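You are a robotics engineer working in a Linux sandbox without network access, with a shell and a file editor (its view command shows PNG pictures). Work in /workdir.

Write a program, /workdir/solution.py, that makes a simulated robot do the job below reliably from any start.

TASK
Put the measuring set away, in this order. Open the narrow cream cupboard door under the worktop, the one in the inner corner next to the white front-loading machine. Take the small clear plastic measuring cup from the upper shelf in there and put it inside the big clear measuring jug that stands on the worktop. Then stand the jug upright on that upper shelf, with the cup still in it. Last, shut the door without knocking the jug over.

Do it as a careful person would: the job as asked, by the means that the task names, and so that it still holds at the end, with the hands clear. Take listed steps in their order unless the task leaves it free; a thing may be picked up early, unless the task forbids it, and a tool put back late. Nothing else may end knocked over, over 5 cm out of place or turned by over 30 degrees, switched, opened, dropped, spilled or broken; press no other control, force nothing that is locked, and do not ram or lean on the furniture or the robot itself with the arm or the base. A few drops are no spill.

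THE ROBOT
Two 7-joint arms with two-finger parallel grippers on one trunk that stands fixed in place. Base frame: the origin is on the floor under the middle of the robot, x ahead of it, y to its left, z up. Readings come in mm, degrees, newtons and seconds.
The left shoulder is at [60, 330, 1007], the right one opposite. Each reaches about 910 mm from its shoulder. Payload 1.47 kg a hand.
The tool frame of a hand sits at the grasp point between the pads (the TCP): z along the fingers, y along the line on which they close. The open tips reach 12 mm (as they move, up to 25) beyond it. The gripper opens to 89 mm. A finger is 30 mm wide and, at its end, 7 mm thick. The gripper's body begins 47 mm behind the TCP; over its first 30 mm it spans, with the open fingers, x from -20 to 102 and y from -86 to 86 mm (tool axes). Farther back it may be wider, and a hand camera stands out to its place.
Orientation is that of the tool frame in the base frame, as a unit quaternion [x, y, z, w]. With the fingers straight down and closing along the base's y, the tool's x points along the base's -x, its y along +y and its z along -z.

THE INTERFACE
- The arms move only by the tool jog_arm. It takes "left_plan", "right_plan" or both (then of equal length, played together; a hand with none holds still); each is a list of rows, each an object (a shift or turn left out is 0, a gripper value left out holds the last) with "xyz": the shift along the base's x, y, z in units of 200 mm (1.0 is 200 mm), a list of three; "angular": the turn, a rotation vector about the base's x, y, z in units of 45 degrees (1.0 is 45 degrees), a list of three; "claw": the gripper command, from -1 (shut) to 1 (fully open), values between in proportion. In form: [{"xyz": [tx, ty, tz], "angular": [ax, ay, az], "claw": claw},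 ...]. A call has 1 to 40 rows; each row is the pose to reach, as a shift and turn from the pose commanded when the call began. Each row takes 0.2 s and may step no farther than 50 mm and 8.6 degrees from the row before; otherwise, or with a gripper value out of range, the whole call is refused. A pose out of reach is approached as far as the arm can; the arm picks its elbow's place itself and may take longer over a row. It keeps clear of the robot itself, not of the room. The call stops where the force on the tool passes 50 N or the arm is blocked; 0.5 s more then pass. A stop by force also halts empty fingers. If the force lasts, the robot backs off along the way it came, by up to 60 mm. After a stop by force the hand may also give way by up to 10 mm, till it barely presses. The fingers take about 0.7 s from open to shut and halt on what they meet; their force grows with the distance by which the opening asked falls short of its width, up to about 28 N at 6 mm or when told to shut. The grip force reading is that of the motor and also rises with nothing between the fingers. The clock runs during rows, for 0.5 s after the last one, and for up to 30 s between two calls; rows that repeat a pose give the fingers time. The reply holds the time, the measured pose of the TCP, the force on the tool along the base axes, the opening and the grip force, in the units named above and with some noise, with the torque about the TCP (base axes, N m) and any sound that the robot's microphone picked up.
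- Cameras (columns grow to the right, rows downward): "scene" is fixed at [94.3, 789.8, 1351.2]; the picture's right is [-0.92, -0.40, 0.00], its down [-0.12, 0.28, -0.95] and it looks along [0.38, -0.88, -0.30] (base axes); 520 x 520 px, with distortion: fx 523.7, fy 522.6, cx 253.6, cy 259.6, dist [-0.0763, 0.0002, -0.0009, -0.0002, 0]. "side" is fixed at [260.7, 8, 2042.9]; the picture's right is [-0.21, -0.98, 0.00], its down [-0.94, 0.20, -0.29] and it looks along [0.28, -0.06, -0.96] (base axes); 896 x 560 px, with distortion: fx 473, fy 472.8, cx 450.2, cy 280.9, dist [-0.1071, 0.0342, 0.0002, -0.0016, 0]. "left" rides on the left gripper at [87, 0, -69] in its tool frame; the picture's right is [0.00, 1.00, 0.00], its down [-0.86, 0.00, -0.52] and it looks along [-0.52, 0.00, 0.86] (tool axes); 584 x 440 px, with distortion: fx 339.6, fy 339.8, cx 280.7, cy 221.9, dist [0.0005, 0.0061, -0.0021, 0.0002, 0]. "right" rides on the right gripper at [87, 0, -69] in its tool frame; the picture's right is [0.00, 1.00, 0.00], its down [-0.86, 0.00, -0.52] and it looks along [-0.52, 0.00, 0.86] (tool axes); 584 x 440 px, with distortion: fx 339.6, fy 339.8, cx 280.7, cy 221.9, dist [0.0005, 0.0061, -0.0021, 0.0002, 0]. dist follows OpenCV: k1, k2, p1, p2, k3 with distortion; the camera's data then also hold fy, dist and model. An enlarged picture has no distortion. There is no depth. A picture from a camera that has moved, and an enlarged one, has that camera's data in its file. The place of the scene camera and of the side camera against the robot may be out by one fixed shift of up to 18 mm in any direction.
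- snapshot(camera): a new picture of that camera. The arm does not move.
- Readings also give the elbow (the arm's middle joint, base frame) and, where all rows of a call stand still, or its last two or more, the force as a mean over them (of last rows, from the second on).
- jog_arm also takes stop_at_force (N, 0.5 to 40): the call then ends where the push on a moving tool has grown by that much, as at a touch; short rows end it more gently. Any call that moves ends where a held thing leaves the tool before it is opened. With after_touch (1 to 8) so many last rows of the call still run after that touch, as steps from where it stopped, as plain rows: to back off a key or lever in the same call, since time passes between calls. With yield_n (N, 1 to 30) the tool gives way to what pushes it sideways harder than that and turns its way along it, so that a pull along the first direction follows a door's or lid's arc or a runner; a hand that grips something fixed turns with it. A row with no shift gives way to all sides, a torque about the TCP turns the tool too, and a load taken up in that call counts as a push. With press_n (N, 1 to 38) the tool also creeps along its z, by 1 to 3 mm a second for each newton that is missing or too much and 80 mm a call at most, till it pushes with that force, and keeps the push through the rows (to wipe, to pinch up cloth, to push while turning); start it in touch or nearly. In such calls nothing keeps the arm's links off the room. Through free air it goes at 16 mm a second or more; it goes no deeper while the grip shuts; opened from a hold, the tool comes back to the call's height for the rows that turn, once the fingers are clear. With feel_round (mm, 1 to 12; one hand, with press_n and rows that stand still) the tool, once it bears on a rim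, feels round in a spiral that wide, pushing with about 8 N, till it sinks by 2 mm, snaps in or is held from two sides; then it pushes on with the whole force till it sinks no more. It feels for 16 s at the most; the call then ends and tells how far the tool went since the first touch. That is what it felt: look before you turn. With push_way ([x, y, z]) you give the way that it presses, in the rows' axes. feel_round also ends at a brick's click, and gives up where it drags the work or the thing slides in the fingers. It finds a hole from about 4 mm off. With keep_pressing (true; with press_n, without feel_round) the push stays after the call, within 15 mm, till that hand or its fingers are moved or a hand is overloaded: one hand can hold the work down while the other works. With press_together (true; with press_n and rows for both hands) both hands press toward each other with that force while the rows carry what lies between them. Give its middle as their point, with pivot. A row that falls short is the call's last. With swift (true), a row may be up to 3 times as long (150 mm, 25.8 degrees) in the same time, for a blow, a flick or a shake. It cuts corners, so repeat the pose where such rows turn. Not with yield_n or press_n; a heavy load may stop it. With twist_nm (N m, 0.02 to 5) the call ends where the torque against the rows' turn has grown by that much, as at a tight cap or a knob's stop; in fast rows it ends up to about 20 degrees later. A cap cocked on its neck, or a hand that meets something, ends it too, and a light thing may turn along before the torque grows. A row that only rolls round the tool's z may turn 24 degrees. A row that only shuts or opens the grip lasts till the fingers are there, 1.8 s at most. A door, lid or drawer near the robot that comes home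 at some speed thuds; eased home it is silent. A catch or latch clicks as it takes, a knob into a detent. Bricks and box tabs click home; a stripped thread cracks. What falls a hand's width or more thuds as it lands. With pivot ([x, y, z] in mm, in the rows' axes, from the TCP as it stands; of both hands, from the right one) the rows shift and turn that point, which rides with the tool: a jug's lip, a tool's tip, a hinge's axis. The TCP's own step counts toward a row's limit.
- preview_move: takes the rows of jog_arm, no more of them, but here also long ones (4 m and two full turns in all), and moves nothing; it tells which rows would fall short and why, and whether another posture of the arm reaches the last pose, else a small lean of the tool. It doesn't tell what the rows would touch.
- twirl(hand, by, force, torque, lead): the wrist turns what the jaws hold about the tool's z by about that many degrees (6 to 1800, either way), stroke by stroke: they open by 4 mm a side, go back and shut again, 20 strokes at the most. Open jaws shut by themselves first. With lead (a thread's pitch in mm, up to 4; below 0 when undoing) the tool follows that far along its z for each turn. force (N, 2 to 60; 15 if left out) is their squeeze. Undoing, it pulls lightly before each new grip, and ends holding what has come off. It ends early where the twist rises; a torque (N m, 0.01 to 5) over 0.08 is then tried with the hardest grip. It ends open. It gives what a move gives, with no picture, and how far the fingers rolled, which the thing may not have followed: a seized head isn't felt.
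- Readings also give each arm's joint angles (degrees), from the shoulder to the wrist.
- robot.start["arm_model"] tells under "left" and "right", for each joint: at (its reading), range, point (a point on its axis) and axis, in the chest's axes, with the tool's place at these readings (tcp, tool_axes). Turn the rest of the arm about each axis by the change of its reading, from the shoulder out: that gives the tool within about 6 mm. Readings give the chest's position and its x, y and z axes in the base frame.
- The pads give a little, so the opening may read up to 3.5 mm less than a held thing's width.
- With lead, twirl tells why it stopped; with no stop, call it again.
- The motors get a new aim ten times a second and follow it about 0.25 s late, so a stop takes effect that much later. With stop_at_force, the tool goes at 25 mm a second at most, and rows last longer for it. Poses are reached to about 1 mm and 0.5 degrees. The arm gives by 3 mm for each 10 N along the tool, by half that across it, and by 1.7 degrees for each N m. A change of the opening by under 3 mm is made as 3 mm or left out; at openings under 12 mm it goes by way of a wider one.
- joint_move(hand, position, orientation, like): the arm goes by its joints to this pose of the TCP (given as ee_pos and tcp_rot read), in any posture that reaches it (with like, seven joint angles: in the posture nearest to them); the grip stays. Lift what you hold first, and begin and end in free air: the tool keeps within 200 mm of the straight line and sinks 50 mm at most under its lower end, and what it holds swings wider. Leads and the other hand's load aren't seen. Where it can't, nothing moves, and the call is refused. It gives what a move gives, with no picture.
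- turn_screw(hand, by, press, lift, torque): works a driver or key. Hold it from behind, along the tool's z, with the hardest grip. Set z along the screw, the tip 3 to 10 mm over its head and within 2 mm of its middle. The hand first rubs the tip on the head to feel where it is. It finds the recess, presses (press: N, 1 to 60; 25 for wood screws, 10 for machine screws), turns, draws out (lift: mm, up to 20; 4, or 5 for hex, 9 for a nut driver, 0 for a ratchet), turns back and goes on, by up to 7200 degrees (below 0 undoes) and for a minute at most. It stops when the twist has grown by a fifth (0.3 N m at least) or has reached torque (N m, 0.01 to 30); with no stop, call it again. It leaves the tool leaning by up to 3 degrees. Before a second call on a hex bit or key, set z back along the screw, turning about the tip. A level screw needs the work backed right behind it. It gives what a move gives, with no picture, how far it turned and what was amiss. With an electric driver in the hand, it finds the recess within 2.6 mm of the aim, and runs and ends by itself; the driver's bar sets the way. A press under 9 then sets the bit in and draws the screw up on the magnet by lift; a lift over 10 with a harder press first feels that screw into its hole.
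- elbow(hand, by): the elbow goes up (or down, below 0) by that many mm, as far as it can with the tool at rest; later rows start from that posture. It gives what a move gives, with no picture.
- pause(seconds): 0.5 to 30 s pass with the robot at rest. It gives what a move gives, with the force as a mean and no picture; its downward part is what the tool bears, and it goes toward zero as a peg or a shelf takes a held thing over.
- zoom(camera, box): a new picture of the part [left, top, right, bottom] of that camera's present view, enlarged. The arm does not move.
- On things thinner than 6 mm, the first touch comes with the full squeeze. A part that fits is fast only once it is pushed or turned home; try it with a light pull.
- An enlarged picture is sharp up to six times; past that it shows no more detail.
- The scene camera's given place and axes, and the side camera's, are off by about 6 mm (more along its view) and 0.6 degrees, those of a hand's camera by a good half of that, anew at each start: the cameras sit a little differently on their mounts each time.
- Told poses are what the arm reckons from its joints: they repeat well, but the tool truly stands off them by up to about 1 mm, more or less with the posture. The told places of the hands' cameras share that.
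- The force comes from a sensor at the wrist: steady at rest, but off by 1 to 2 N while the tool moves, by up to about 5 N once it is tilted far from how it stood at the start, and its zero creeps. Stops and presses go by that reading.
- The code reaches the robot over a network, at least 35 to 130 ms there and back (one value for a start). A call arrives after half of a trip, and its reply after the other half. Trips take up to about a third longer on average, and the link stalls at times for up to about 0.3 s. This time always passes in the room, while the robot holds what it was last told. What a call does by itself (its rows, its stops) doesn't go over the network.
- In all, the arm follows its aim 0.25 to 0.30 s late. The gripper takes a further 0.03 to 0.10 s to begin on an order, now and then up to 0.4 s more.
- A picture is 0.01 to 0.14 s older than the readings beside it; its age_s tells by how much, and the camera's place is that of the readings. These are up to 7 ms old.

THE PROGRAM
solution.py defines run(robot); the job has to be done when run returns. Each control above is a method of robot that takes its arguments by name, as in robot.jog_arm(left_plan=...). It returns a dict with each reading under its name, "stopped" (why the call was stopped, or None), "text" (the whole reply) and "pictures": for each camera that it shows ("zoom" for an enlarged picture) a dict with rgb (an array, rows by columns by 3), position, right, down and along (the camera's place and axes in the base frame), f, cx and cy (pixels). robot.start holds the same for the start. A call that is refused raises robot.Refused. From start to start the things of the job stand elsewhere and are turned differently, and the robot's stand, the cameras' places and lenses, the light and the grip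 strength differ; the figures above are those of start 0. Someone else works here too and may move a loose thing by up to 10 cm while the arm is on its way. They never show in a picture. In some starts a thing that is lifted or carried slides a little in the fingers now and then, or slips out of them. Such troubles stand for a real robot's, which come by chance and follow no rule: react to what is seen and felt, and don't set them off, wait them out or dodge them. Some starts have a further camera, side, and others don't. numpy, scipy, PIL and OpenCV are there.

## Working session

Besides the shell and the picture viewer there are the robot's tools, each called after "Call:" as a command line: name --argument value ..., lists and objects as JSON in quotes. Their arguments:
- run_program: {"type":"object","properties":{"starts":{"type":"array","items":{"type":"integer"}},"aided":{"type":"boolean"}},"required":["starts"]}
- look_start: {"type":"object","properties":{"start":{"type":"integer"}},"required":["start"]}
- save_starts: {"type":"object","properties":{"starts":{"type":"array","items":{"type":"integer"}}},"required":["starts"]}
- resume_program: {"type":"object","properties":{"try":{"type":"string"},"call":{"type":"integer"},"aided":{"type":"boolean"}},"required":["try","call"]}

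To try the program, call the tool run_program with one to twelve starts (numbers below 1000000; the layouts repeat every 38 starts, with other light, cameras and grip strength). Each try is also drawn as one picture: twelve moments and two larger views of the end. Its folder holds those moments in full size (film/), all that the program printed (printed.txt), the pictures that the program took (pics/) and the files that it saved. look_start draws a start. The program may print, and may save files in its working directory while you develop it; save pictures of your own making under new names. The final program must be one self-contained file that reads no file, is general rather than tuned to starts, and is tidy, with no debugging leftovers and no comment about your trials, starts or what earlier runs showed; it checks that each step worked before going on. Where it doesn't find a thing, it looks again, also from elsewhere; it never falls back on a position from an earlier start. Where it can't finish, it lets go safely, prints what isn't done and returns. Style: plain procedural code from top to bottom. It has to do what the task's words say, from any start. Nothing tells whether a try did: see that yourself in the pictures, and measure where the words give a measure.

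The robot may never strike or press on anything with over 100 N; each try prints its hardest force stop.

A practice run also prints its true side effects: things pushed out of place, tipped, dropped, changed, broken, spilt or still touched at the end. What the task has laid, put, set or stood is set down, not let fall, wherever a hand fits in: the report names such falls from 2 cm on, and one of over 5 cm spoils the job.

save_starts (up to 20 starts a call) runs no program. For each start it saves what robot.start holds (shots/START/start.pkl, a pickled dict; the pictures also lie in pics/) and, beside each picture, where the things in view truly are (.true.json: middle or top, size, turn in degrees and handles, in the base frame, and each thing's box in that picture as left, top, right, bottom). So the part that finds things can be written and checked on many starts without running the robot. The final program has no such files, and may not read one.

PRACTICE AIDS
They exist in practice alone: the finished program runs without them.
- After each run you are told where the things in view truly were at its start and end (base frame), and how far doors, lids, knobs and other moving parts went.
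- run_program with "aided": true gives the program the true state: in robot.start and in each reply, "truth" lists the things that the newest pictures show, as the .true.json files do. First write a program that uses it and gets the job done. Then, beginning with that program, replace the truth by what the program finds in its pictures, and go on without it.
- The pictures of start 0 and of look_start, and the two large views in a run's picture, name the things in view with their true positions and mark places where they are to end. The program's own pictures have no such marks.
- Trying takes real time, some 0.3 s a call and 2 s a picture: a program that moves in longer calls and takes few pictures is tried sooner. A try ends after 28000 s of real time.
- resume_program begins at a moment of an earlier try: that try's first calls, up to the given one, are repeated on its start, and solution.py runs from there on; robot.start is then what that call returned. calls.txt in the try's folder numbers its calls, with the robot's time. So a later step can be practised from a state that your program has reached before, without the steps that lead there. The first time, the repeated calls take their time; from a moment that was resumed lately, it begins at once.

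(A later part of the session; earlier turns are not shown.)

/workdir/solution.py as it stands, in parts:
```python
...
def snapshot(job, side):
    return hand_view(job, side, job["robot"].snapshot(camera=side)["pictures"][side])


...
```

Call:
run_program --starts '[162,163,164,165,166,167,168,169,170,171,172,173]'

```text
start 162: the program ran to its end; ended at 602 s after 243 calls; force stops 0; side effects: none; picture: runs/047_start162/film.png
truly, at the start (base frame, mm): corner cupboard door middle [604.0, -120.0, 530.0], turned to 0.0 degrees (shut 0.0, open 72.0); measuring jug middle [853.0, -32.0, 1008.0], turned 23.0 degrees
truly, at the end (base frame, mm): corner cupboard door middle [604.0, -120.0, 530.0], turned to -0.0 degrees (shut 0.0, open 72.0); egg water measure middle [771.0, -295.0, 575.0], turned -36.0 degrees; measuring jug middle [755.0, -284.0, 605.0], turned 130.0 degrees; top corner cupboard shelf top [823.0, -338.0, 533.0], turned -135.0 degrees
truly, parts that move: corner cupboard door turns from 0 (shut) to 72 (open) degrees: 0 at the start, 0 to 70.1 on the way, -0 at the end; tumble dryer start button slides from 0 (shut) to 2 (open) mm: -0 at the start, -0 to -0 on the way, -0 at the end; tumble dryer power button slides from 0 (shut) to 2 (open) mm: -0 at the start, -0 to -0 on the way, -0 at the end; tumble dryer programme dial turns from 0 (shut) to 300 (open) degrees: -0 at the start, -0 to -0 on the way, -0 at the end; tumble dryer door turns from 0 (shut) to 100 (open) degrees: 0 at the start, 0 to 0 on the way, 0 at the end; kettle switch turns from 0 (shut) to 14 (open) degrees: 0 at the start, 0 to 0 on the way, 0 at the end; dishwasher door turns from 0 (shut) to 88 (open) degrees: -0 at the start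, -0 to -0 on the way, -0 at the end

start 163: the program ran to its end; ended at 613 s after 261 calls; force stops 0; side effects: none; picture: runs/047_start163/film.png
truly, at the start (base frame, mm): corner cupboard door middle [604.0, -190.0, 530.0], turned to 0.0 degrees (shut 0.0, open 72.0); measuring jug middle [638.0, -189.0, 1008.0], turned 39.0 degrees
truly, at the end (base frame, mm): corner cupboard door middle [604.0, -190.0, 530.0], turned to -0.0 degrees (shut 0.0, open 72.0); egg water measure middle [693.0, -364.0, 575.0], turned 169.0 degrees; measuring jug middle [663.0, -331.0, 605.0], turned 131.0 degrees; top corner cupboard shelf top [823.0, -408.0, 533.0], turned -135.0 degrees
truly, parts that move: corner cupboard door turns from 0 (shut) to 72 (open) degrees: 0 at the start, 0 to 70 on the way, -0 at the end; tumble dryer programme dial turns from 0 (shut) to 300 (open) degrees: -0 at the start, -0 to -0 on the way, -0 at the end; tumble dryer power button slides from 0 (shut) to 2 (open) mm: -0 at the start, -0 to -0 on the way, -0 at the end; tumble dryer start button slides from 0 (shut) to 2 (open) mm: -0 at the start, -0 to -0 on the way, -0 at the end; tumble dryer door turns from 0 (shut) to 100 (open) degrees: 0 at the start, 0 to 0 on the way, 0 at the end; dishwasher door turns from 0 (shut) to 88 (open) degrees: -0 at the start, -0 to -0 on the way, -0 at the end

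start 164: the program ran to its end; ended at 560 s after 258 calls; force stops 0; side effects: none; picture: runs/047_start164/film.png
truly, at the start (base frame, mm): corner cupboard door middle [675.0, -49.0, 530.0], turned to 0.0 degrees (shut 0.0, open 72.0); measuring jug middle [578.0, -236.0, 1008.0], turned 87.0 degrees
truly, at the end (base frame, mm): corner cupboard door middle [675.0, -49.0, 530.0], turned to -0.0 degrees (shut 0.0, open 72.0); egg water measure middle [816.0, -191.0, 575.0], turned 73.0 degrees; measuring jug middle [803.0, -178.0, 605.0], turned 142.0 degrees; top corner cupboard shelf top [893.0, -267.0, 533.0], turned -135.0 degrees
truly, parts that move: corner cupboard door turns from 0 (shut) to 72 (open) degrees: 0 at the start, 0 to 69.7 on the way, -0 at the end; tumble dryer start button slides from 0 (shut) to 2 (open) mm: -0 at the start, -0 to -0 on the way, -0 at the end; tumble dryer power button slides from 0 (shut) to 2 (open) mm: -0 at the start, -0 to -0 on the way, -0 at the end; tumble dryer programme dial turns from 0 (shut) to 300 (open) degrees: -0 at the start, -0 to -0 on the way, -0 at the end; tumble dryer door turns from 0 (shut) to 100 (open) degrees: 0 at the start, 0 to 0 on the way, 0 at the end; washing machine start button slides from 0 (shut) to 2 (open) mm: -0 at the start, -0 to -0 on the way, -0 at the end

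start 165: the program ran to its end; ended at 762 s after 291 calls; force stops 0; side effects: none; picture: runs/047_start165/film.png
truly, at the start (base frame, mm): corner cupboard door middle [612.0, 343.0, 530.0], turned to 0.0 degrees (shut 0.0, open 72.0); measuring jug middle [662.0, 270.0, 1008.0], turned -62.0 degrees
truly, at the end (base frame, mm): corner cupboard door middle [612.0, 343.0, 530.0], turned to -0.0 degrees (shut 0.0, open 72.0); egg water measure middle [780.0, 400.0, 575.0], turned 21.0 degrees; measuring jug middle [763.0, 392.0, 605.0], turned -148.0 degrees; top corner cupboard shelf top [920.0, 343.0, 533.0], turned -90.0 degrees
truly, parts that move: corner cupboard door turns from 0 (shut) to 72 (open) degrees: 0 at the start, 0 to 70.1 on the way, -0 at the end; tumble dryer power button slides from 0 (shut) to 2 (open) mm: -0 at the start, -0 to -0 on the way, -0 at the end; tumble dryer start button slides from 0 (shut) to 2 (open) mm: -0 at the start, -0 to -0 on the way, -0 at the end; tumble dryer programme dial turns from 0 (shut) to 300 (open) degrees: -0 at the start, -0 to -0 on the way, -0 at the end; tumble dryer door turns from 0 (shut) to 100 (open) degrees: 0 at the start, 0 to 0 on the way, 0 at the end; dishwasher door turns from 0 (shut) to 88 (open) degrees: -0 at the start, -0 to -0 on the way, -0 at the end

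start 166: the program ran to its end; ended at 622 s after 273 calls; force stops 0; side effects: none; picture: runs/047_start166/film.png
truly, at the start (base frame, mm): corner cupboard door middle [604.0, -190.0, 530.0], turned to 0.0 degrees (shut 0.0, open 72.0); measuring jug middle [403.0, -495.0, 1008.0], turned 74.0 degrees
truly, at the end (base frame, mm): corner cupboard door middle [604.0, -190.0, 530.0], turned to -0.0 degrees (shut 0.0, open 72.0); egg water measure middle [763.0, -367.0, 575.0], turned 94.0 degrees; measuring jug middle [752.0, -352.0, 605.0], turned 129.0 degrees; top corner cupboard shelf top [823.0, -408.0, 533.0], turned -135.0 degrees
truly, parts that move: corner cupboard door turns from 0 (shut) to 72 (open) degrees: 0 at the start, 0 to 69.3 on the way, -0 at the end; tumble dryer start button slides from 0 (shut) to 2 (open) mm: -0 at the start, -0 to -0 on the way, -0 at the end; tumble dryer power button slides from 0 (shut) to 2 (open) mm: -0 at the start, -0 to -0 on the way, -0 at the end; tumble dryer programme dial turns from 0 (shut) to 300 (open) degrees: -0 at the start, -0 to -0 on the way, -0 at the end; tumble dryer door turns from 0 (shut) to 100 (open) degrees: 0 at the start, 0 to 0 on the way, 0 at the end; dishwasher door turns from 0 (shut) to 88 (open) degrees: -0 at the start, -0 to -0 on the way, -0 at the end

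start 167: the program ran to its end; ended at 489 s after 212 calls; force stops 0; side effects: none; picture: runs/047_start167/film.png
truly, at the start (base frame, mm): corner cupboard door middle [604.0, -120.0, 530.0], turned to 0.0 degrees (shut 0.0, open 72.0); measuring jug middle [654.0, -150.0, 1008.0], turned 162.0 degrees
truly, at the end (base frame, mm): corner cupboard door middle [604.0, -120.0, 530.0], turned to -0.0 degrees (shut 0.0, open 72.0); egg water measure middle [756.0, -257.0, 575.0], turned -100.0 degrees; measuring jug middle [742.0, -246.0, 605.0], turned 141.0 degrees; top corner cupboard shelf top [823.0, -338.0, 533.0], turned -135.0 degrees
truly, parts that move: corner cupboard door turns from 0 (shut) to 72 (open) degrees: 0 at the start, 0 to 69.5 on the way, -0 at the end; tumble dryer power button slides from 0 (shut) to 2 (open) mm: -0 at the start, -0 to -0 on the way, -0 at the end; tumble dryer start button slides from 0 (shut) to 2 (open) mm: -0 at the start, -0 to -0 on the way, -0 at the end; tumble dryer programme dial turns from 0 (shut) to 300 (open) degrees: -0 at the start, -0 to -0 on the way, -0 at the end; tumble dryer door turns from 0 (shut) to 100 (open) degrees: 0 at the start, 0 to 0 on the way, 0 at the end; dishwasher door turns from 0 (shut) to 88 (open) degrees: -0 at the start, -0 to -0 on the way, -0 at the end

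start 168: the program ran to its end; ended at 503 s after 228 calls; force stops 0; side effects: none; picture: runs/047_start168/film.png
truly, at the start (base frame, mm): corner cupboard door middle [604.0, -120.0, 530.0], turned to 0.0 degrees (shut 0.0, open 72.0); measuring jug middle [732.0, -65.0, 1008.0], turned -145.0 degrees
truly, at the end (base frame, mm): corner cupboard door middle [604.0, -120.0, 530.0], turned to -0.0 degrees (shut 0.0, open 72.0); egg water measure middle [733.0, -294.0, 575.0], turned -72.0 degrees; measuring jug middle [720.0, -279.0, 605.0], turned 129.0 degrees; top corner cupboard shelf top [823.0, -337.0, 533.0], turned -135.0 degrees
truly, parts that move: corner cupboard door turns from 0 (shut) to 72 (open) degrees: 0 at the start, 0 to 69.9 on the way, -0 at the end; tumble dryer start button slides from 0 (shut) to 2 (open) mm: -0 at the start, -0 to -0 on the way, -0 at the end; tumble dryer power button slides from 0 (shut) to 2 (open) mm: -0 at the start, -0 to -0 on the way, -0 at the end; tumble dryer programme dial turns from 0 (shut) to 300 (open) degrees: -0 at the start, -0 to -0 on the way, -0 at the end; tumble dryer door turns from 0 (shut) to 100 (open) degrees: 0 at the start, 0 to 0 on the way, 0 at the end; dishwasher door turns from 0 (shut) to 88 (open) degrees: -0 at the start, -0 to -0 on the way, -0 at the end

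start 169: the program ran to its end; ended at 515 s after 218 calls; force stops 0; side effects: none; picture: runs/047_start169/film.png
truly, at the start (base frame, mm): corner cupboard door middle [604.0, -120.0, 530.0], turned to 0.0 degrees (shut 0.0, open 72.0); measuring jug middle [807.0, -357.0, 1008.0], turned 139.0 degrees
truly, at the end (base frame, mm): corner cupboard door middle [604.0, -120.0, 530.0], turned to -0.0 degrees (shut 0.0, open 72.0); egg water measure middle [716.0, -234.0, 575.0], turned 110.0 degrees; measuring jug middle [700.0, -227.0, 605.0], turned 141.0 degrees; top corner cupboard shelf top [823.0, -338.0, 533.0], turned -135.0 degrees
truly, parts that move: corner cupboard door turns from 0 (shut) to 72 (open) degrees: 0 at the start, 0 to 69.7 on the way, -0 at the end; tumble dryer start button slides from 0 (shut) to 2 (open) mm: -0 at the start, -0 to -0 on the way, -0 at the end; tumble dryer power button slides from 0 (shut) to 2 (open) mm: -0 at the start, -0 to -0 on the way, -0 at the end; tumble dryer programme dial turns from 0 (shut) to 300 (open) degrees: -0 at the start, -0 to -0 on the way, -0 at the end; tumble dryer door turns from 0 (shut) to 100 (open) degrees: 0 at the start, 0 to 0 on the way, 0 at the end; dishwasher door turns from 0 (shut) to 88 (open) degrees: -0 at the start, -0 to -0 on the way, -0 at the end

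start 170: the program ran to its end; ended at 634 s after 270 calls; force stops 0; side effects: none; picture: runs/047_start170/film.png
truly, at the start (base frame, mm): corner cupboard door middle [604.0, -120.0, 530.0], turned to 0.0 degrees (shut 0.0, open 72.0); measuring jug middle [669.0, -425.0, 1008.0], turned 81.0 degrees
truly, at the end (base frame, mm): corner cupboard door middle [604.0, -120.0, 530.0], turned to -0.0 degrees (shut 0.0, open 72.0); egg water measure middle [712.0, -256.0, 575.0], turned 161.0 degrees; measuring jug middle [698.0, -247.0, 605.0], turned 149.0 degrees; top corner cupboard shelf top [823.0, -337.0, 533.0], turned -135.0 degrees
truly, parts that move: corner cupboard door turns from 0 (shut) to 72 (open) degrees: 0 at the start, 0 to 71.2 on the way, -0 at the end; tumble dryer power button slides from 0 (shut) to 2 (open) mm: -0 at the start, -0 to -0 on the way, -0 at the end; tumble dryer start button slides from 0 (shut) to 2 (open) mm: -0 at the start, -0 to -0 on the way, -0 at the end; tumble dryer programme dial turns from 0 (shut) to 300 (open) degrees: -0 at the start, -0 to -0 on the way, -0 at the end; tumble dryer door turns from 0 (shut) to 100 (open) degrees: 0 at the start, 0 to 0 on the way, 0 at the end; dishwasher door turns from 0 (shut) to 88 (open) degrees: -0 at the start, -0 to -0 on the way, -0 at the end

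start 171: the program ran to its end; ended at 1052 s after 468 calls; force stops 0; side effects: none; picture: runs/047_start171/film.png
truly, at the start (base frame, mm): corner cupboard door middle [710.0, -84.0, 530.0], turned to 0.0 degrees (shut 0.0, open 72.0); measuring jug middle [523.0, -353.0, 1008.0], turned 120.0 degrees
truly, at the end (base frame, mm): corner cupboard door middle [666.0, 120.0, 530.0], turned to 69.8 degrees (shut 0.0, open 72.0); egg water measure middle [801.0, -230.0, 553.0], turned -166.0 degrees; measuring jug middle [583.0, -295.0, 1008.0], turned 134.0 degrees; top corner cupboard shelf top [929.0, -302.0, 533.0], turned -135.0 degrees; tumble dryer power button middle [725.0, 168.0, 762.0], slid to -0.0 (shut 0.0, open 2.0); tumble dryer programme dial middle [603.0, 279.0, 778.0], turned to -0.0 degrees (shut 0.0, open 300.0); tumble dryer start button middle [768.0, 126.0, 762.0], slid to -0.0 (shut 0.0, open 2.0); tumble dryer door middle [579.0, 302.0, 470.0], turned to 0.0 degrees (shut 0.0, open 100.0)
truly, parts that move: corner cupboard door turns from 0 (shut) to 72 (open) degrees: 0 at the start, 0 to 69.8 on the way, 69.8 at the end; tumble dryer start button slides from 0 (shut) to 2 (open) mm: -0 at the start, -0 to -0 on the way, -0 at the end; tumble dryer power button slides from 0 (shut) to 2 (open) mm: -0 at the start, -0 to -0 on the way, -0 at the end; tumble dryer programme dial turns from 0 (shut) to 300 (open) degrees: -0 at the start, -0 to -0 on the way, -0 at the end; dishwasher door turns from 0 (shut) to 88 (open) degrees: -0 at the start, -0 to -0 on the way, -0 at the end; washing machine start button slides from 0 (shut) to 2 (open) mm: -0 at the start, -0 to -0 on the way, -0 at the end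; tumble dryer door turns from 0 (shut) to 100 (open) degrees: 0 at the start, 0 to 0 on the way, 0 at the end
Not done: put the cup into the jug; stand the jug on the shelf; shut the door

start 172: the program ran to its end; ended at 437 s after 189 calls; force stops 0; side effects: none; picture: runs/047_start172/film.png
truly, at the start (base frame, mm): corner cupboard door middle [604.0, -190.0, 530.0], turned to 0.0 degrees (shut 0.0, open 72.0); measuring jug middle [787.0, -84.0, 1008.0], turned -64.0 degrees
truly, at the end (base frame, mm): corner cupboard door middle [604.0, -190.0, 530.0], turned to -0.0 degrees (shut 0.0, open 72.0); egg water measure middle [721.0, -319.0, 575.0], turned -84.0 degrees; measuring jug middle [710.0, -305.0, 605.0], turned 127.0 degrees; top corner cupboard shelf top [823.0, -408.0, 533.0], turned -135.0 degrees
truly, parts that move: corner cupboard door turns from 0 (shut) to 72 (open) degrees: 0 at the start, 0 to 69.3 on the way, -0 at the end; tumble dryer power button slides from 0 (shut) to 2 (open) mm: -0 at the start, -0 to -0 on the way, -0 at the end; tumble dryer start button slides from 0 (shut) to 2 (open) mm: -0 at the start, -0 to -0 on the way, -0 at the end; tumble dryer programme dial turns from 0 (shut) to 300 (open) degrees: -0 at the start, -0 to -0 on the way, -0 at the end; washing machine start button slides from 0 (shut) to 2 (open) mm: -0 at the start, -0 to -0 on the way, -0 at the end; tumble dryer door turns from 0 (shut) to 100 (open) degrees: 0 at the start, 0 to 0 on the way, 0 at the end; dishwasher door turns from 0 (shut) to 88 (open) degrees: -0 at the start, -0 to -0 on the way, -0 at the end

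start 173: the program ran to its end; ended at 580 s after 246 calls; force stops 0; side effects: none; picture: runs/047_start173/film.png
truly, at the start (base frame, mm): corner cupboard door middle [710.0, -84.0, 530.0], turned to 0.0 degrees (shut 0.0, open 72.0); measuring jug middle [775.0, -295.0, 1008.0], turned -154.0 degrees
truly, at the end (base frame, mm): corner cupboard door middle [710.0, -84.0, 530.0], turned to -0.0 degrees (shut 0.0, open 72.0); egg water measure middle [868.0, -243.0, 575.0], turned 176.0 degrees; measuring jug middle [853.0, -233.0, 605.0], turned 151.0 degrees; top corner cupboard shelf top [929.0, -302.0, 533.0], turned -135.0 degrees
truly, parts that move: corner cupboard door turns from 0 (shut) to 72 (open) degrees: 0 at the start, 0 to 69.4 on the way, -0 at the end; tumble dryer start button slides from 0 (shut) to 2 (open) mm: -0 at the start, -0 to -0 on the way, -0 at the end; tumble dryer power button slides from 0 (shut) to 2 (open) mm: -0 at the start, -0 to -0 on the way, -0 at the end; tumble dryer programme dial turns from 0 (shut) to 300 (open) degrees: -0 at the start, -0 to -0 on the way, -0 at the end; tumble dryer door turns from 0 (shut) to 100 (open) degrees: 0 at the start, 0 to 0 on the way, 0 at the end; dishwasher door turns from 0 (shut) to 88 (open) degrees: -0 at the start, -0 to -0 on the way, -0 at the end
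```

View /workdir/runs/047_start171/film.png

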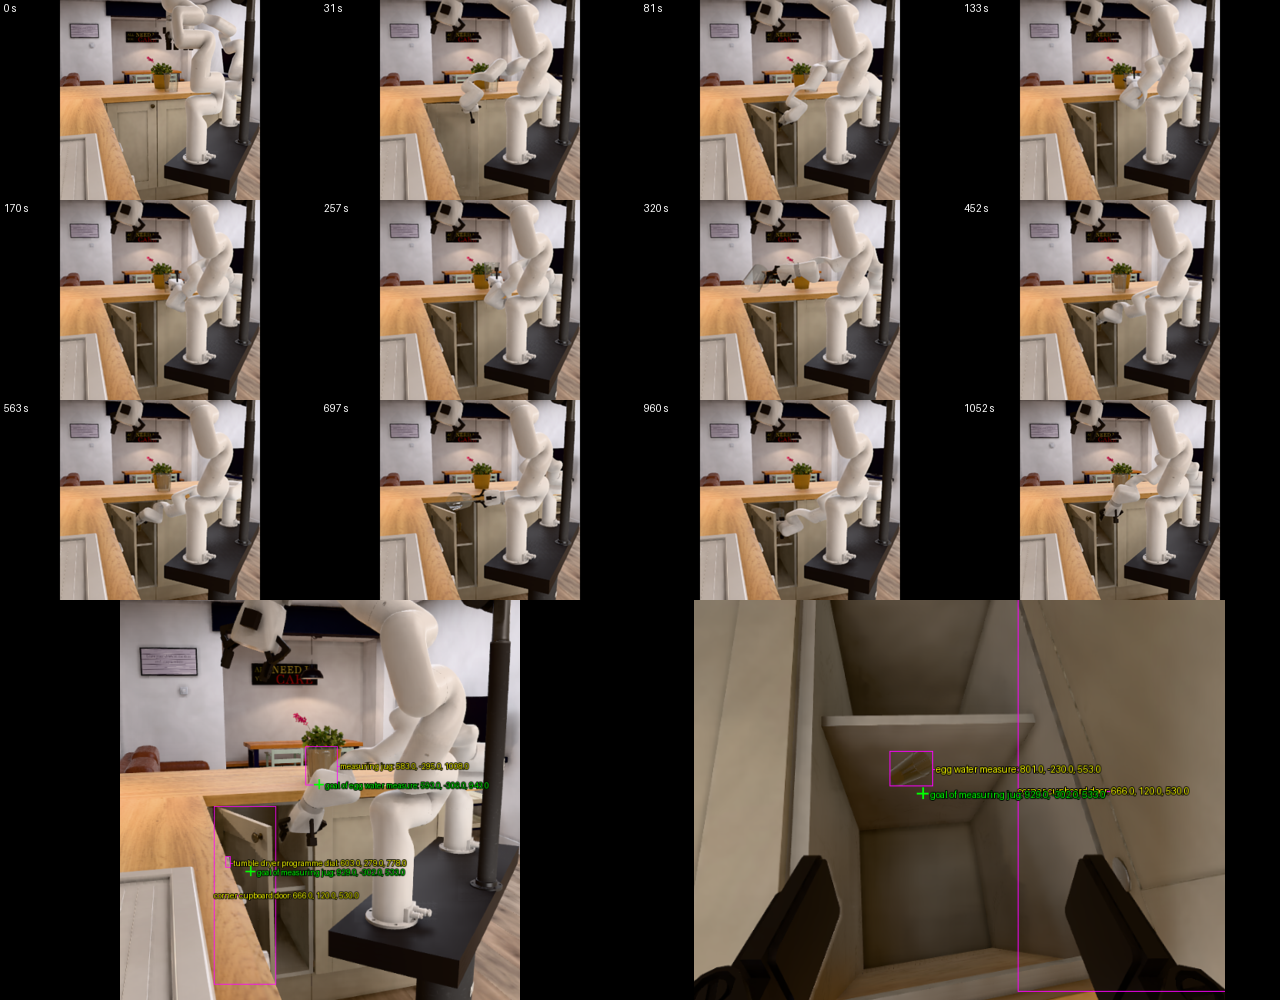

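```bash
cd /workdir && ls runs/047_start171 runs/047_start171/pics | head -200; cat dev/pm.py; cat runs/047_start171/printed.txt; cut -c1-150 runs/047_start171/calls.txt | sed -n 1,20p
```

```text
runs/047_start171:
calls.txt
film
film.png
pics
printed.txt
solution.py

runs/047_start171/pics:
000_left.json
000_left.png
000_right.json
000_right.png
000_scene.json
000_scene.png
000_side.json
000_side.png
006_right.json
006_right.png
007_right.json
007_right.png
008_zoom.json
008_zoom.png
012_right.json
012_right.png
034_right.json
034_right.png
035_zoom.json
035_zoom.png
043_right.json
043_right.png
044_zoom.json
044_zoom.png
057_right.json
057_right.png
062_right.json
062_right.png
065_right.json
065_right.png
067_right.json
067_right.png
069_right.json
069_right.png
071_right.json
071_right.png
073_right.json
073_right.png
077_right.json
077_right.png
084_right.json
084_right.png
095_right.json
095_right.png
096_zoom.json
096_zoom.png
109_right.json
109_right.png
114_right.json
114_right.png
116_right.json
116_right.png
118_right.json
118_right.png
121_right.json
121_right.png
123_right.json
123_right.png
125_right.json
125_right.png
127_right.json
127_right.png
132_right.json
132_right.png
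134_right.json
134_right.png
136_right.json
136_right.png
140_right.json
140_right.png
142_right.json
142_right.png
145_right.json
145_right.png
150_right.json
150_right.png
152_right.json
152_right.png
154_right.json
154_right.png
159_right.json
159_right.png
161_right.json
161_right.png
163_right.json
163_right.png
167_right.json
167_right.png
169_right.json
169_right.png
171_right.json
171_right.png
175_right.json
175_right.png
177_right.json
177_right.png
179_right.json
179_right.png
182_right.json
182_right.png
185_right.json
185_right.png
187_right.json
187_right.png
189_right.json
189_right.png
191_right.json
191_right.png
196_right.json
196_right.png
198_right.json
198_right.png
201_right.json
201_right.png
209_right.json
209_right.png
218_right.json
218_right.png
219_zoom.json
219_zoom.png
230_right.json
230_right.png
231_zoom.json
231_zoom.png
238_right.json
238_right.png
239_right.json
239_right.png
240_zoom.json
240_zoom.png
268_right.json
268_right.png
269_zoom.json
269_zoom.png
278_right.json
278_right.png
282_right.json
282_right.png
284_right.json
284_right.png
285_right.json
285_right.png
289_right.json
289_right.png
291_right.json
291_right.png
293_right.json
293_right.png
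296_right.json
296_right.png
298_right.json
298_right.png
300_right.json
300_right.png
304_right.json
304_right.png
307_right.json
307_right.png
312_right.json
312_right.png
315_right.json
315_right.png
318_right.json
318_right.png
321_right.json
321_right.png
323_right.json
323_right.png
326_right.json
326_right.png
330_right.json
330_right.png
332_right.json
332_right.png
334_right.json
334_right.png
338_right.json
338_right.png
340_right.json
340_right.png
342_right.json
342_right.png
346_right.json
346_right.png
348_right.json
348_right.png
350_right.json
350_right.png
354_right.json
354_right.png
356_right.json
"""pm.py RUN names...: montage of the program's pictures"""
import cv2,numpy as np,sys,glob
def mont(run,names,cols=4,S=.7):
    ims=[]
    for n in names:
        f=glob.glob(f'/workdir/runs/{run}/pics/{int(n):03d}_*.png')[0]
        im=cv2.resize(cv2.imread(f),(int(584*S),int(440*S)),interpolation=cv2.INTER_AREA);cv2.putText(im,n,(5,20),0,.6,(0,255,255),2);ims.append(im)
    ims+=[ims[0]*0]*(-len(ims)%cols);cv2.imwrite('m1.png',np.vstack([np.hstack(ims[i:i+cols]) for i in range(0,len(ims),cols)]))
mont(sys.argv[1],sys.argv[2:])
Not done: put the cup into the jug; stand the jug on the shelf; shut the door
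1 6.8 s jog_arm
2 7.8 s elbow
3 14.2 s jog_arm
4 14.3 s snapshot
5 14.4 s snapshot
6 15.1 s zoom
7 17.6 s jog_arm
8 23.2 s jog_arm
9 23.3 s snapshot
10 25.1 s jog_arm
11 26.8 s jog_arm
12 28.0 s jog_arm
13 31.4 s jog_arm
14 32.5 s jog_arm
15 33.9 s jog_arm
16 36.4 s jog_arm
17 38.0 s jog_arm
18 44.0 s jog_arm
19 46.7 s jog_arm
20 48.8 s jog_arm
```

```bash
cd /workdir/dev && ls ../runs/047_start171/pics/*.png | xargs -n1 basename | tr '\n' ' ' | cut -c1-3000; echo; awk '{printf "%s:%s:%s  ", $1,$2,$4}' ../runs/047_start171/calls.txt | fold -w 220 | sed -n '1,60p'
```

```text
000_left.png 000_right.png 000_scene.png 000_side.png 006_right.png 007_right.png 008_zoom.png 012_right.png 034_right.png 035_zoom.png 043_right.png 044_zoom.png 057_right.png 062_right.png 065_right.png 067_right.png 069_right.png 071_right.png 073_right.png 077_right.png 084_right.png 095_right.png 096_zoom.png 109_right.png 114_right.png 116_right.png 118_right.png 121_right.png 123_right.png 125_right.png 127_right.png 132_right.png 134_right.png 136_right.png 140_right.png 142_right.png 145_right.png 150_right.png 152_right.png 154_right.png 159_right.png 161_right.png 163_right.png 167_right.png 169_right.png 171_right.png 175_right.png 177_right.png 179_right.png 182_right.png 185_right.png 187_right.png 189_right.png 191_right.png 196_right.png 198_right.png 201_right.png 209_right.png 218_right.png 219_zoom.png 230_right.png 231_zoom.png 238_right.png 239_right.png 240_zoom.png 268_right.png 269_zoom.png 278_right.png 282_right.png 284_right.png 285_right.png 289_right.png 291_right.png 293_right.png 296_right.png 298_right.png 300_right.png 304_right.png 307_right.png 312_right.png 315_right.png 318_right.png 321_right.png 323_right.png 326_right.png 330_right.png 332_right.png 334_right.png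 338_right.png 340_right.png 342_right.png 346_right.png 348_right.png 350_right.png 354_right.png 356_right.png 358_right.png 362_right.png 364_right.png 366_right.png 369_right.png 371_right.png 373_right.png 379_right.png 383_right.png 384_zoom.png 393_right.png 394_zoom.png 406_right.png 410_right.png 412_right.png 413_right.png 415_right.png 420_right.png 422_right.png 424_right.png 428_right.png 431_right.png 434_right.png 436_right.png 439_right.png 441_right.png 444_right.png 448_right.png 453_right.png 458_right.png 460_right.png 462_right.png 467_right.png 469_right.png 471_right.png 474_right.png 477_right.png 480_right.png 485_right.png 490_right.png 491_zoom.png 495_right.png 496_zoom.png 499_right.png 500_zoom.png 503_right.png 504_right.png 505_zoom.png 509_right.png 510_zoom.png 512_right.png 513_zoom.png 516_right.png 517_zoom.png 

1:6.8:jog_arm  2:7.8:elbow  3:14.2:jog_arm  4:14.3:snapshot  5:14.4:snapshot  6:15.1:zoom  7:17.6:jog_arm  8:23.2:jog_arm  9:23.3:snapshot  10:25.1:jog_arm  11:26.8:jog_arm  12:28.0:jog_arm  13:31.4:jog_arm  14:32.5:jog_
arm  15:33.9:jog_arm  16:36.4:jog_arm  17:38.0:jog_arm  18:44.0:jog_arm  19:46.7:jog_arm  20:48.8:jog_arm  21:54.0:jog_arm  22:56.0:jog_arm  23:57.9:jog_arm  24:59.4:jog_arm  25:63.8:jog_arm  26:63.9:snapshot  27:64.4:zo
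om  28:74.4:jog_arm  29:77.6:jog_arm  30:80.7:jog_arm  31:83.1:jog_arm  32:84.5:elbow  33:84.6:snapshot  34:85.0:zoom  35:111.2:jog_arm  36:116.2:jog_arm  37:117.7:elbow  38:120.5:jog_arm  39:121.9:elbow  40:125.9:jog_ar
m  41:127.0:elbow  42:130.6:jog_arm  43:131.4:jog_arm  44:131.5:snapshot  45:133.3:jog_arm  46:138.3:jog_arm  47:139.5:jog_arm  48:139.5:snapshot  49:142.6:jog_arm  50:142.6:snapshot  51:144.5:jog_arm  52:144.5:snapshot 
 53:145.8:jog_arm  54:145.8:snapshot  55:146.8:jog_arm  56:152.3:snapshot  57:156.6:snapshot  58:158.9:jog_arm  59:160.5:jog_arm  60:160.5:snapshot  61:162.3:elbow  62:163.4:jog_arm  63:167.3:jog_arm  64:168.5:jog_arm  6
5:170.3:jog_arm  66:170.4:snapshot  67:173.8:jog_arm  68:176.3:jog_arm  69:182.5:jog_arm  70:184.1:elbow  71:188.7:jog_arm  72:191.1:jog_arm  73:192.1:elbow  74:194.7:jog_arm  75:194.8:snapshot  76:195.2:zoom  77:219.8:j
og_arm  78:222.1:jog_arm  79:227.3:jog_arm  80:228.6:elbow  81:231.6:jog_arm  82:232.9:elbow  83:233.9:elbow  84:237.5:jog_arm  85:241.1:jog_arm  86:242.0:jog_arm  87:242.0:snapshot  88:244.0:jog_arm  89:249.0:jog_arm  9
0:250.2:jog_arm  91:250.2:snapshot  92:253.4:jog_arm  93:253.5:snapshot  94:255.8:jog_arm  95:255.9:snapshot  96:257.1:jog_arm  97:257.2:snapshot  98:258.2:jog_arm  99:266.2:snapshot  100:268.4:jog_arm  101:268.4:snapsho
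t  102:269.7:jog_arm  103:269.7:snapshot  104:270.7:jog_arm  105:286.7:jog_arm  106:286.8:snapshot  107:289.0:jog_arm  108:289.1:snapshot  109:290.3:jog_arm  110:290.3:snapshot  111:291.4:jog_arm  112:295.9:elbow  113:29
8.3:jog_arm  114:298.4:snapshot  115:300.6:jog_arm  116:300.7:snapshot  117:301.9:jog_arm  118:301.9:snapshot  119:303.0:jog_arm  120:307.6:elbow  121:308.5:elbow  122:311.4:jog_arm  123:311.4:snapshot  124:313.7:jog_arm
  125:313.7:snapshot  126:315.0:jog_arm  127:315.0:snapshot  128:316.0:jog_arm  129:320.1:elbow  130:322.0:jog_arm  131:322.0:snapshot  132:324.2:jog_arm  133:324.2:snapshot  134:325.5:jog_arm  135:325.5:snapshot  136:32
6.6:jog_arm  137:330.9:elbow  138:332.8:jog_arm  139:332.8:snapshot  140:335.0:jog_arm  141:335.0:snapshot  142:336.3:jog_arm  143:336.3:snapshot  144:337.3:jog_arm  145:343.2:jog_arm  146:343.3:snapshot  147:345.6:jog_a
rm  148:345.7:snapshot  149:346.9:jog_arm  150:347.0:snapshot  151:348.0:jog_arm  152:354.5:jog_arm  153:354.5:snapshot  154:356.8:jog_arm  155:356.8:snapshot  156:358.1:jog_arm  157:358.1:snapshot  158:359.1:jog_arm  15
9:367.4:snapshot  160:371.2:jog_arm  161:371.3:snapshot  162:373.6:elbow  163:374.5:elbow  164:377.6:jog_arm  165:377.6:snapshot  166:382.4:jog_arm  167:382.4:snapshot  168:384.7:elbow  169:390.3:jog_arm  170:390.3:snaps
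hot  171:392.8:elbow  172:393.8:elbow  173:394.8:jog_arm  174:398.9:jog_arm  175:399.9:jog_arm  176:401.7:jog_arm  177:401.8:snapshot  178:405.2:jog_arm  179:407.5:jog_arm  180:410.7:jog_arm  181:414.3:jog_arm  182:415.6
:elbow  183:419.5:jog_arm  184:420.5:elbow  185:420.5:snapshot  186:421.0:zoom  187:452.0:jog_arm  188:454.1:jog_arm  189:458.4:jog_arm  190:459.7:elbow  191:460.7:elbow  192:464.3:jog_arm  193:465.3:elbow  194:468.7:jog
_arm  195:469.6:jog_arm  196:469.6:snapshot  197:470.4:zoom  198:473.6:jog_arm  199:476.8:jog_arm  200:479.9:jog_arm  201:481.1:elbow  202:482.9:jog_arm  203:483.0:snapshot  204:483.1:snapshot  205:483.9:zoom  206:487.2:
jog_arm  207:491.6:jog_arm  208:493.4:jog_arm  209:494.4:elbow  210:496.8:jog_arm  211:497.9:elbow  212:500.4:jog_arm  213:501.4:elbow  214:503.6:jog_arm  215:504.7:elbow  216:506.7:jog_arm  217:507.7:elbow  218:510.1:jo
g_arm  219:511.8:jog_arm  220:513.8:jog_arm  221:514.8:elbow  222:521.2:jog_arm  223:522.8:elbow  224:524.8:jog_arm  225:525.8:elbow  226:526.8:elbow  227:528.8:jog_arm  228:530.2:elbow  229:534.6:jog_arm  230:535.8:elbo
w  231:535.8:snapshot  232:536.2:zoom  233:562.7:jog_arm  234:564.9:jog_arm  235:568.9:jog_arm  236:570.2:elbow  237:573.8:jog_arm  238:577.1:jog_arm  239:578.1:jog_arm  240:578.1:snapshot  241:579.8:jog_arm  242:584.8:j
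og_arm  243:586.0:jog_arm  244:586.0:snapshot  245:589.1:jog_arm  246:589.1:snapshot  247:594.6:snapshot  248:601.5:jog_arm  249:611.4:jog_arm  250:611.5:snapshot  251:613.5:jog_arm  252:613.5:snapshot  253:614.7:jog_arm
  254:614.8:snapshot  255:615.8:jog_arm  256:621.8:jog_arm  257:621.9:snapshot  258:624.0:jog_arm  259:624.1:snapshot  260:625.3:jog_arm  261:625.3:snapshot  262:626.4:jog_arm  263:638.3:jog_arm  264:638.3:snapshot  265:
640.4:elbow  266:643.9:jog_arm  267:643.9:snapshot  268:646.2:elbow  269:660.3:jog_arm  270:666.8:jog_arm  271:666.8:snapshot  272:669.2:jog_arm  273:675.1:jog_arm  274:675.1:snapshot  275:677.3:elbow  276:680.5:jog_arm 
 277:680.5:snapshot  278:682.7:elbow  279:684.8:jog_arm  280:684.8:snapshot  281:687.8:jog_arm  282:687.8:snapshot  283:690.2:elbow  284:692.1:jog_arm  285:692.1:snapshot  286:694.8:elbow  287:697.2:jog_arm  288:697.2:sn
apshot  289:699.6:jog_arm  290:699.6:snapshot  291:700.8:jog_arm  292:700.9:snapshot  293:701.9:jog_arm  294:706.1:elbow  295:709.6:jog_arm  296:709.6:snapshot  297:711.6:jog_arm  298:711.6:snapshot  299:712.9:jog_arm  3
00:712.9:snapshot  301:713.9:jog_arm  302:717.5:elbow  303:719.7:jog_arm  304:719.7:snapshot  305:721.7:jog_arm  306:721.8:snapshot  307:723.0:jog_arm  308:723.0:snapshot  309:724.0:jog_arm  310:727.8:elbow  311:729.6:jo
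g_arm  312:729.7:snapshot  313:731.7:jog_arm  314:731.7:snapshot  315:733.0:jog_arm  316:733.0:snapshot  317:734.0:jog_arm  318:738.6:jog_arm  319:738.6:snapshot  320:740.6:jog_arm  321:740.6:snapshot  322:741.8:jog_arm 
 323:741.9:snapshot  324:742.9:jog_arm  325:747.2:jog_arm  326:747.2:snapshot  327:749.2:jog_arm  328:749.2:snapshot  329:750.5:jog_arm  330:750.5:snapshot  331:751.5:jog_arm  332:755.0:jog_arm  333:759.1:jog_arm  334:76
0.3:jog_arm  335:762.1:jog_arm  336:762.1:snapshot  337:765.4:jog_arm  338:766.7:jog_arm  339:769.5:jog_arm  340:769.6:snapshot  341:770.1:zoom  342:775.6:jog_arm  343:776.6:elbow  344:780.2:jog_arm  345:781.5:elbow  346
:785.3:jog_arm  347:786.4:elbow  348:787.4:elbow  349:787.5:snapshot  350:787.9:zoom  351:811.7:jog_arm  352:813.9:jog_arm  353:818.5:jog_arm  354:819.7:elbow  355:820.7:elbow  356:824.1:jog_arm  357:825.1:elbow  358:826
.0:elbow  359:830.1:jog_arm  360:830.9:jog_arm  361:831.0:snapshot  362:832.5:jog_arm  363:837.5:jog_arm  364:838.7:jog_arm  365:838.8:snapshot  366:841.8:jog_arm  367:841.8:snapshot  368:846.4:snapshot  369:859.9:jog_ar
m  370:859.9:snapshot  371:861.9:elbow  372:862.9:elbow  373:865.1:jog_arm  374:865.2:snapshot  375:867.1:jog_arm  376:867.1:snapshot  377:868.4:jog_arm  378:868.4:snapshot  379:869.5:jog_arm  380:873.0:elbow  381:875.0:
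jog_arm  382:875.0:snapshot  383:876.9:elbow  384:879.1:jog_arm  385:879.2:snapshot  386:881.3:elbow  387:884.3:jog_arm  388:884.3:snapshot  389:888.9:jog_arm  390:888.9:snapshot  391:891.1:elbow  392:893.1:jog_arm  393:
893.2:snapshot  394:896.2:jog_arm  395:896.2:snapshot  396:898.5:elbow  397:900.1:jog_arm  398:900.2:snapshot  399:902.3:elbow  400:903.3:elbow  401:905.9:jog_arm  402:906.0:snapshot  403:908.2:elbow  404:914.5:jog_arm  
405:916.6:jog_arm  406:916.6:snapshot  407:932.3:jog_arm  408:936.3:jog_arm  409:943.8:jog_arm  410:950.7:jog_arm  411:950.7:snapshot  412:953.0:jog_arm  413:953.1:snapshot  414:954.3:jog_arm  415:954.4:snapshot  416:955
.4:jog_arm  417:960.5:jog_arm  418:967.0:jog_arm  419:967.0:snapshot  420:969.2:jog_arm  421:969.2:snapshot  422:970.4:jog_arm  423:970.5:snapshot  424:971.5:jog_arm  425:979.3:jog_arm  426:979.4:snapshot  427:981.7:elbo
w  428:984.9:jog_arm  429:985.0:snapshot  430:987.0:elbow  431:990.0:jog_arm  432:990.1:snapshot  433:992.2:jog_arm  434:996.4:jog_arm  435:997.4:jog_arm  436:999.2:jog_arm  437:999.2:snapshot  438:1002.7:jog_arm  439:10
04.1:jog_arm  440:1009.1:jog_arm  441:1010.5:elbow  442:1010.6:snapshot  443:1011.1:zoom  444:1014.4:jog_arm  445:1015.5:elbow  446:1015.6:snapshot  447:1016.1:zoom  448:1019.2:jog_arm  449:1020.3:elbow  450:1020.4:snaps
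hot  451:1020.9:zoom  452:1026.6:jog_arm  453:1027.5:elbow  454:1027.6:snapshot  455:1027.7:snapshot  456:1028.3:zoom  457:1031.3:jog_arm  458:1036.1:jog_arm  459:1037.1:elbow  460:1037.1:snapshot  461:1037.6:zoom  462:1
043.5:jog_arm  463:1043.5:snapshot  464:1044.0:zoom  465:1050.5:jog_arm  466:1051.6:elbow  467:1051.7:snapshot  468:1052.3:zoom  
```

```bash
cd /workdir/dev && python pm.py 047_start171 34 35 43 44 171 177 179 182 191 196 198 201 209 218 219 230 231 238 239 240
```

```text
(no output)
```

```bash
cd /workdir/dev && python pm.py 047_start171 34 35 43 44 219 231 239 240 269 384 394 458 460 467 469 471 474 490 491 496
```

```text
(no output)
```

View /workdir/dev/m1.png

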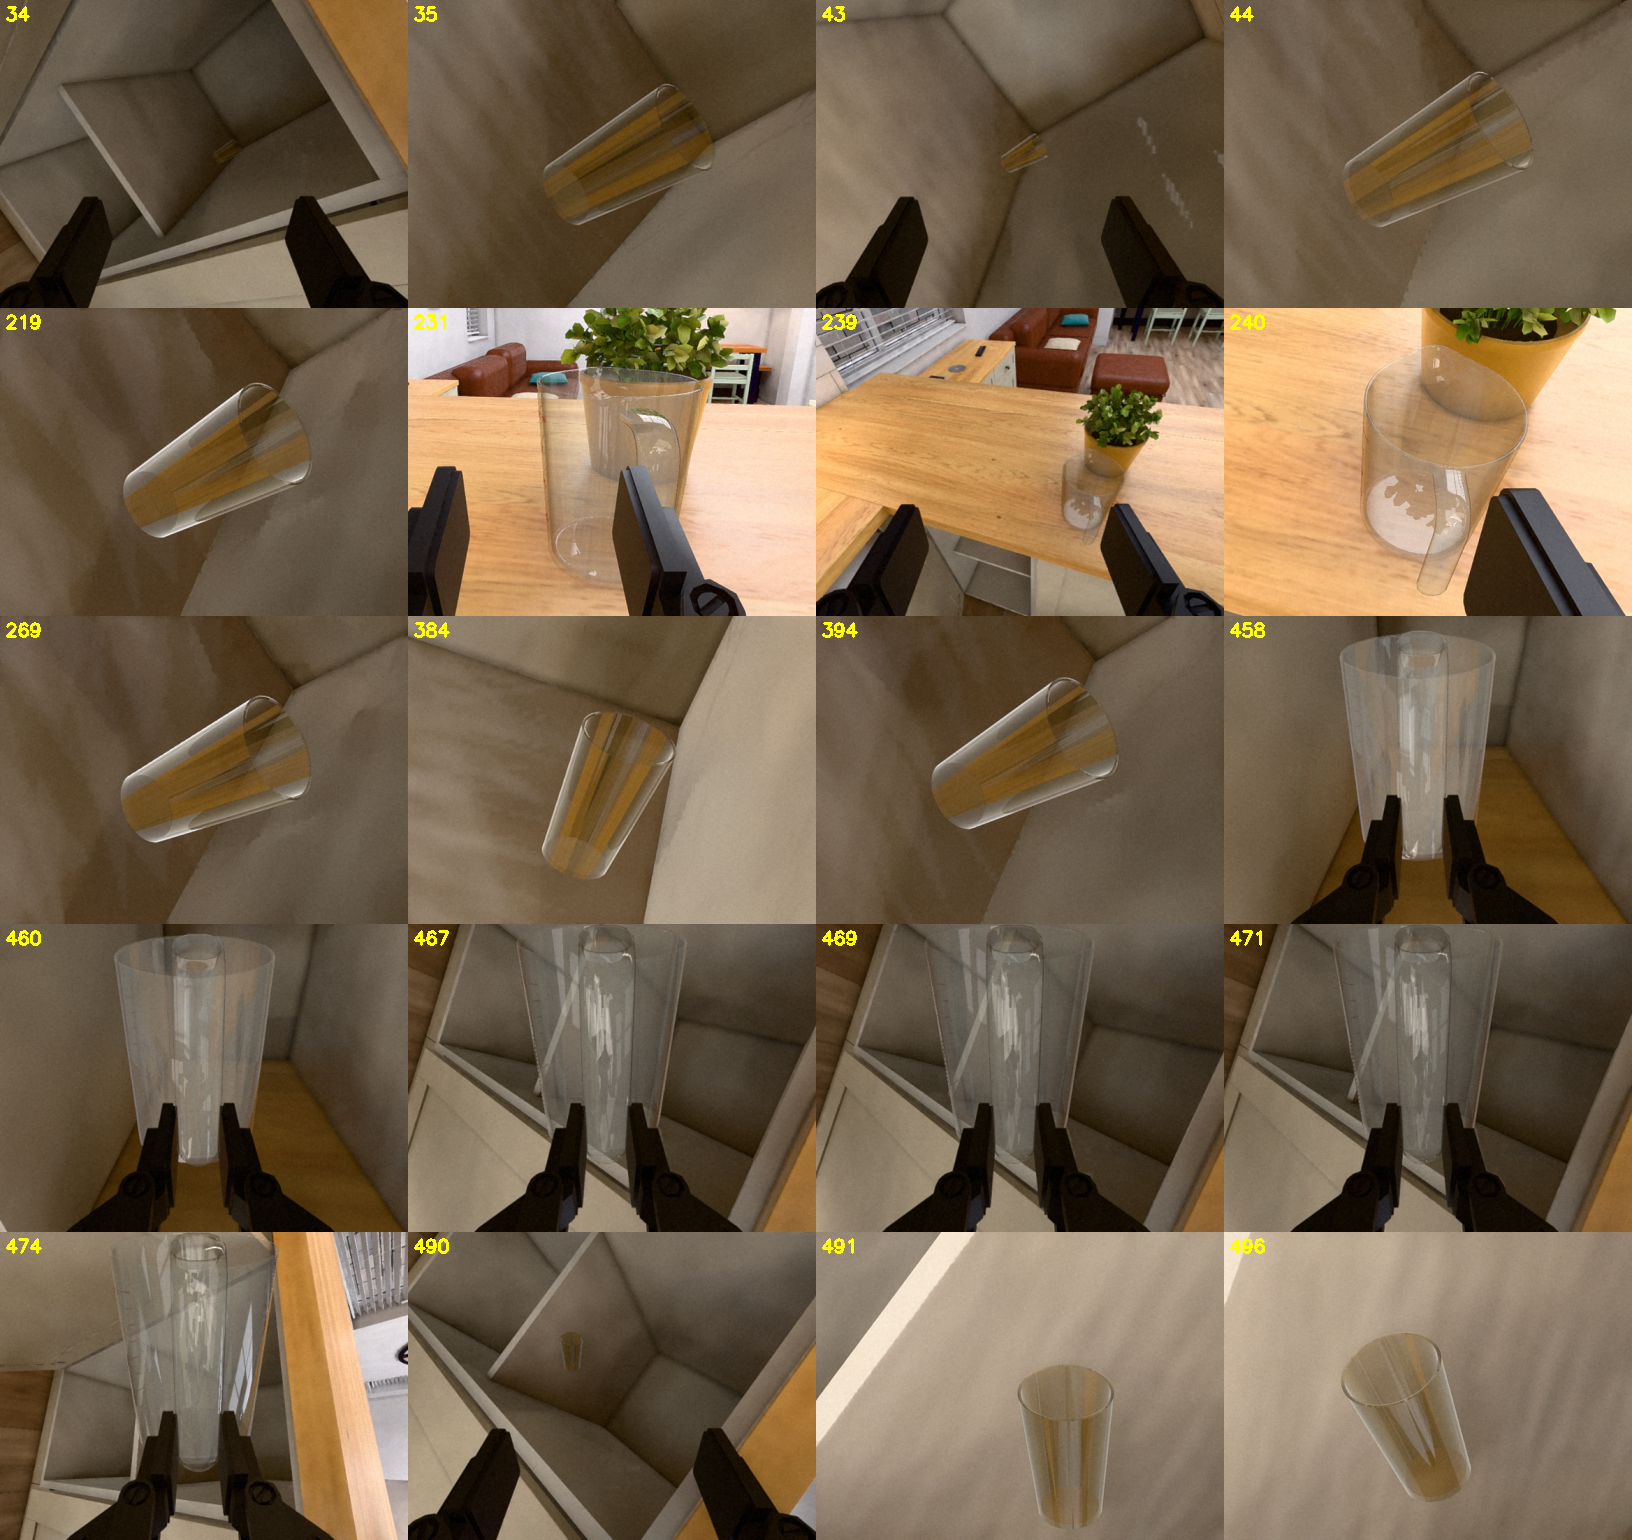

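```bash
cd /workdir/dev && ls -t | head -60; echo; ls src; echo; cat build.sh; echo; sed -n 400,420p ../runs/047_start171/calls.txt; ls ../runs | tail -60 | tr '\n' ' '
```

```text
m1.png
o1.txt
o2.txt
t40.py
t39.py
o3.txt
t38.py
t37.py
m2.png
src_045
main.py
t36.py
t35.py
mk3.py
t34.py
t33.py
t32.py
pm.py
__pycache__
src_042
t31.py
o4.txt
t30.py
src
src_036
src_035
src_030
src_029
src_027
src_aided
t29.py
spy.py
t28.py
t27.py
wrist.pkl
t25.py
t26.py
t24.py
t23.py
p_side.png
p_scene.png
r41.pkl
t20.py
t22.py
t21.py
e1.py
lint.py
h6.py
c28.py
s_nod.py
c27.py
c26.py
c25.py
c24.py
c23.py
h5.py
c22.py
c21.py
mkheld.py
h4.py

10_head.py
20_plan.py
30_move.py
40_see.py
45_find.py
48_things.py
50_door.py
60_ways.py
70_steps.py
80_run.py

#!/bin/bash
cat /workdir/dev/src/*.py > /workdir/dev/main.py

400 903.3 s elbow
401 905.9 s jog_arm
402 906.0 s snapshot
403 908.2 s elbow
404 914.5 s jog_arm
405 916.6 s jog_arm
406 916.6 s snapshot
407 932.3 s jog_arm
408 936.3 s jog_arm
409 943.8 s jog_arm
410 950.7 s jog_arm
411 950.7 s snapshot
412 953.0 s jog_arm
413 953.1 s snapshot
414 954.3 s jog_arm
415 954.4 s snapshot
416 955.4 s jog_arm
417 960.5 s jog_arm
418 967.0 s jog_arm
419 967.0 s snapshot
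420 969.2 s jog_arm
037_start67 038_start67 039_start67 040_start67 041_start102 041_start51 041_start58 041_start64 042_start126 042_start127 042_start128 042_start129 042_start130 042_start131 042_start132 042_start133 042_start134 042_start135 042_start136 042_start137 043_start128 043_start131 043_start133 044_start128 045_start138 045_start139 045_start140 045_start141 045_start142 045_start143 045_start144 045_start145 045_start146 045_start147 045_start148 045_start149 046_start150 046_start151 046_start152 046_start153 046_start154 046_start155 046_start156 046_start157 046_start158 046_start159 046_start160 046_start161 047_start162 047_start163 047_start164 047_start165 047_start166 047_start167 047_start168 047_start169 047_start170 047_start171 047_start172 047_start173 
```

```bash
cd /workdir && cat > dev/probe.py <<'EOF'
def run(robot):
    r = robot.start
    for k in ("stopped", "right_ee_pos", "right_tcp_rot", "right_force", "right_moment", "right_finger_gap", "right_joint angles"):
        print(k, r.get(k))
    print(r.get("text"))
    for cam in ("right", "scene", "left"):
        s = robot.snapshot(camera=cam)
        for t in s.get("truth", []):
            if "measur" in str(t.get("name")):
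                print(cam, t)
    robot.zoom(camera="right", box=[142, 0, 442, 226])
    robot.zoom(camera="right", box=[142, 160, 442, 386])
EOF
cp dev/probe.py solution.py
```

```text
(no output)
```

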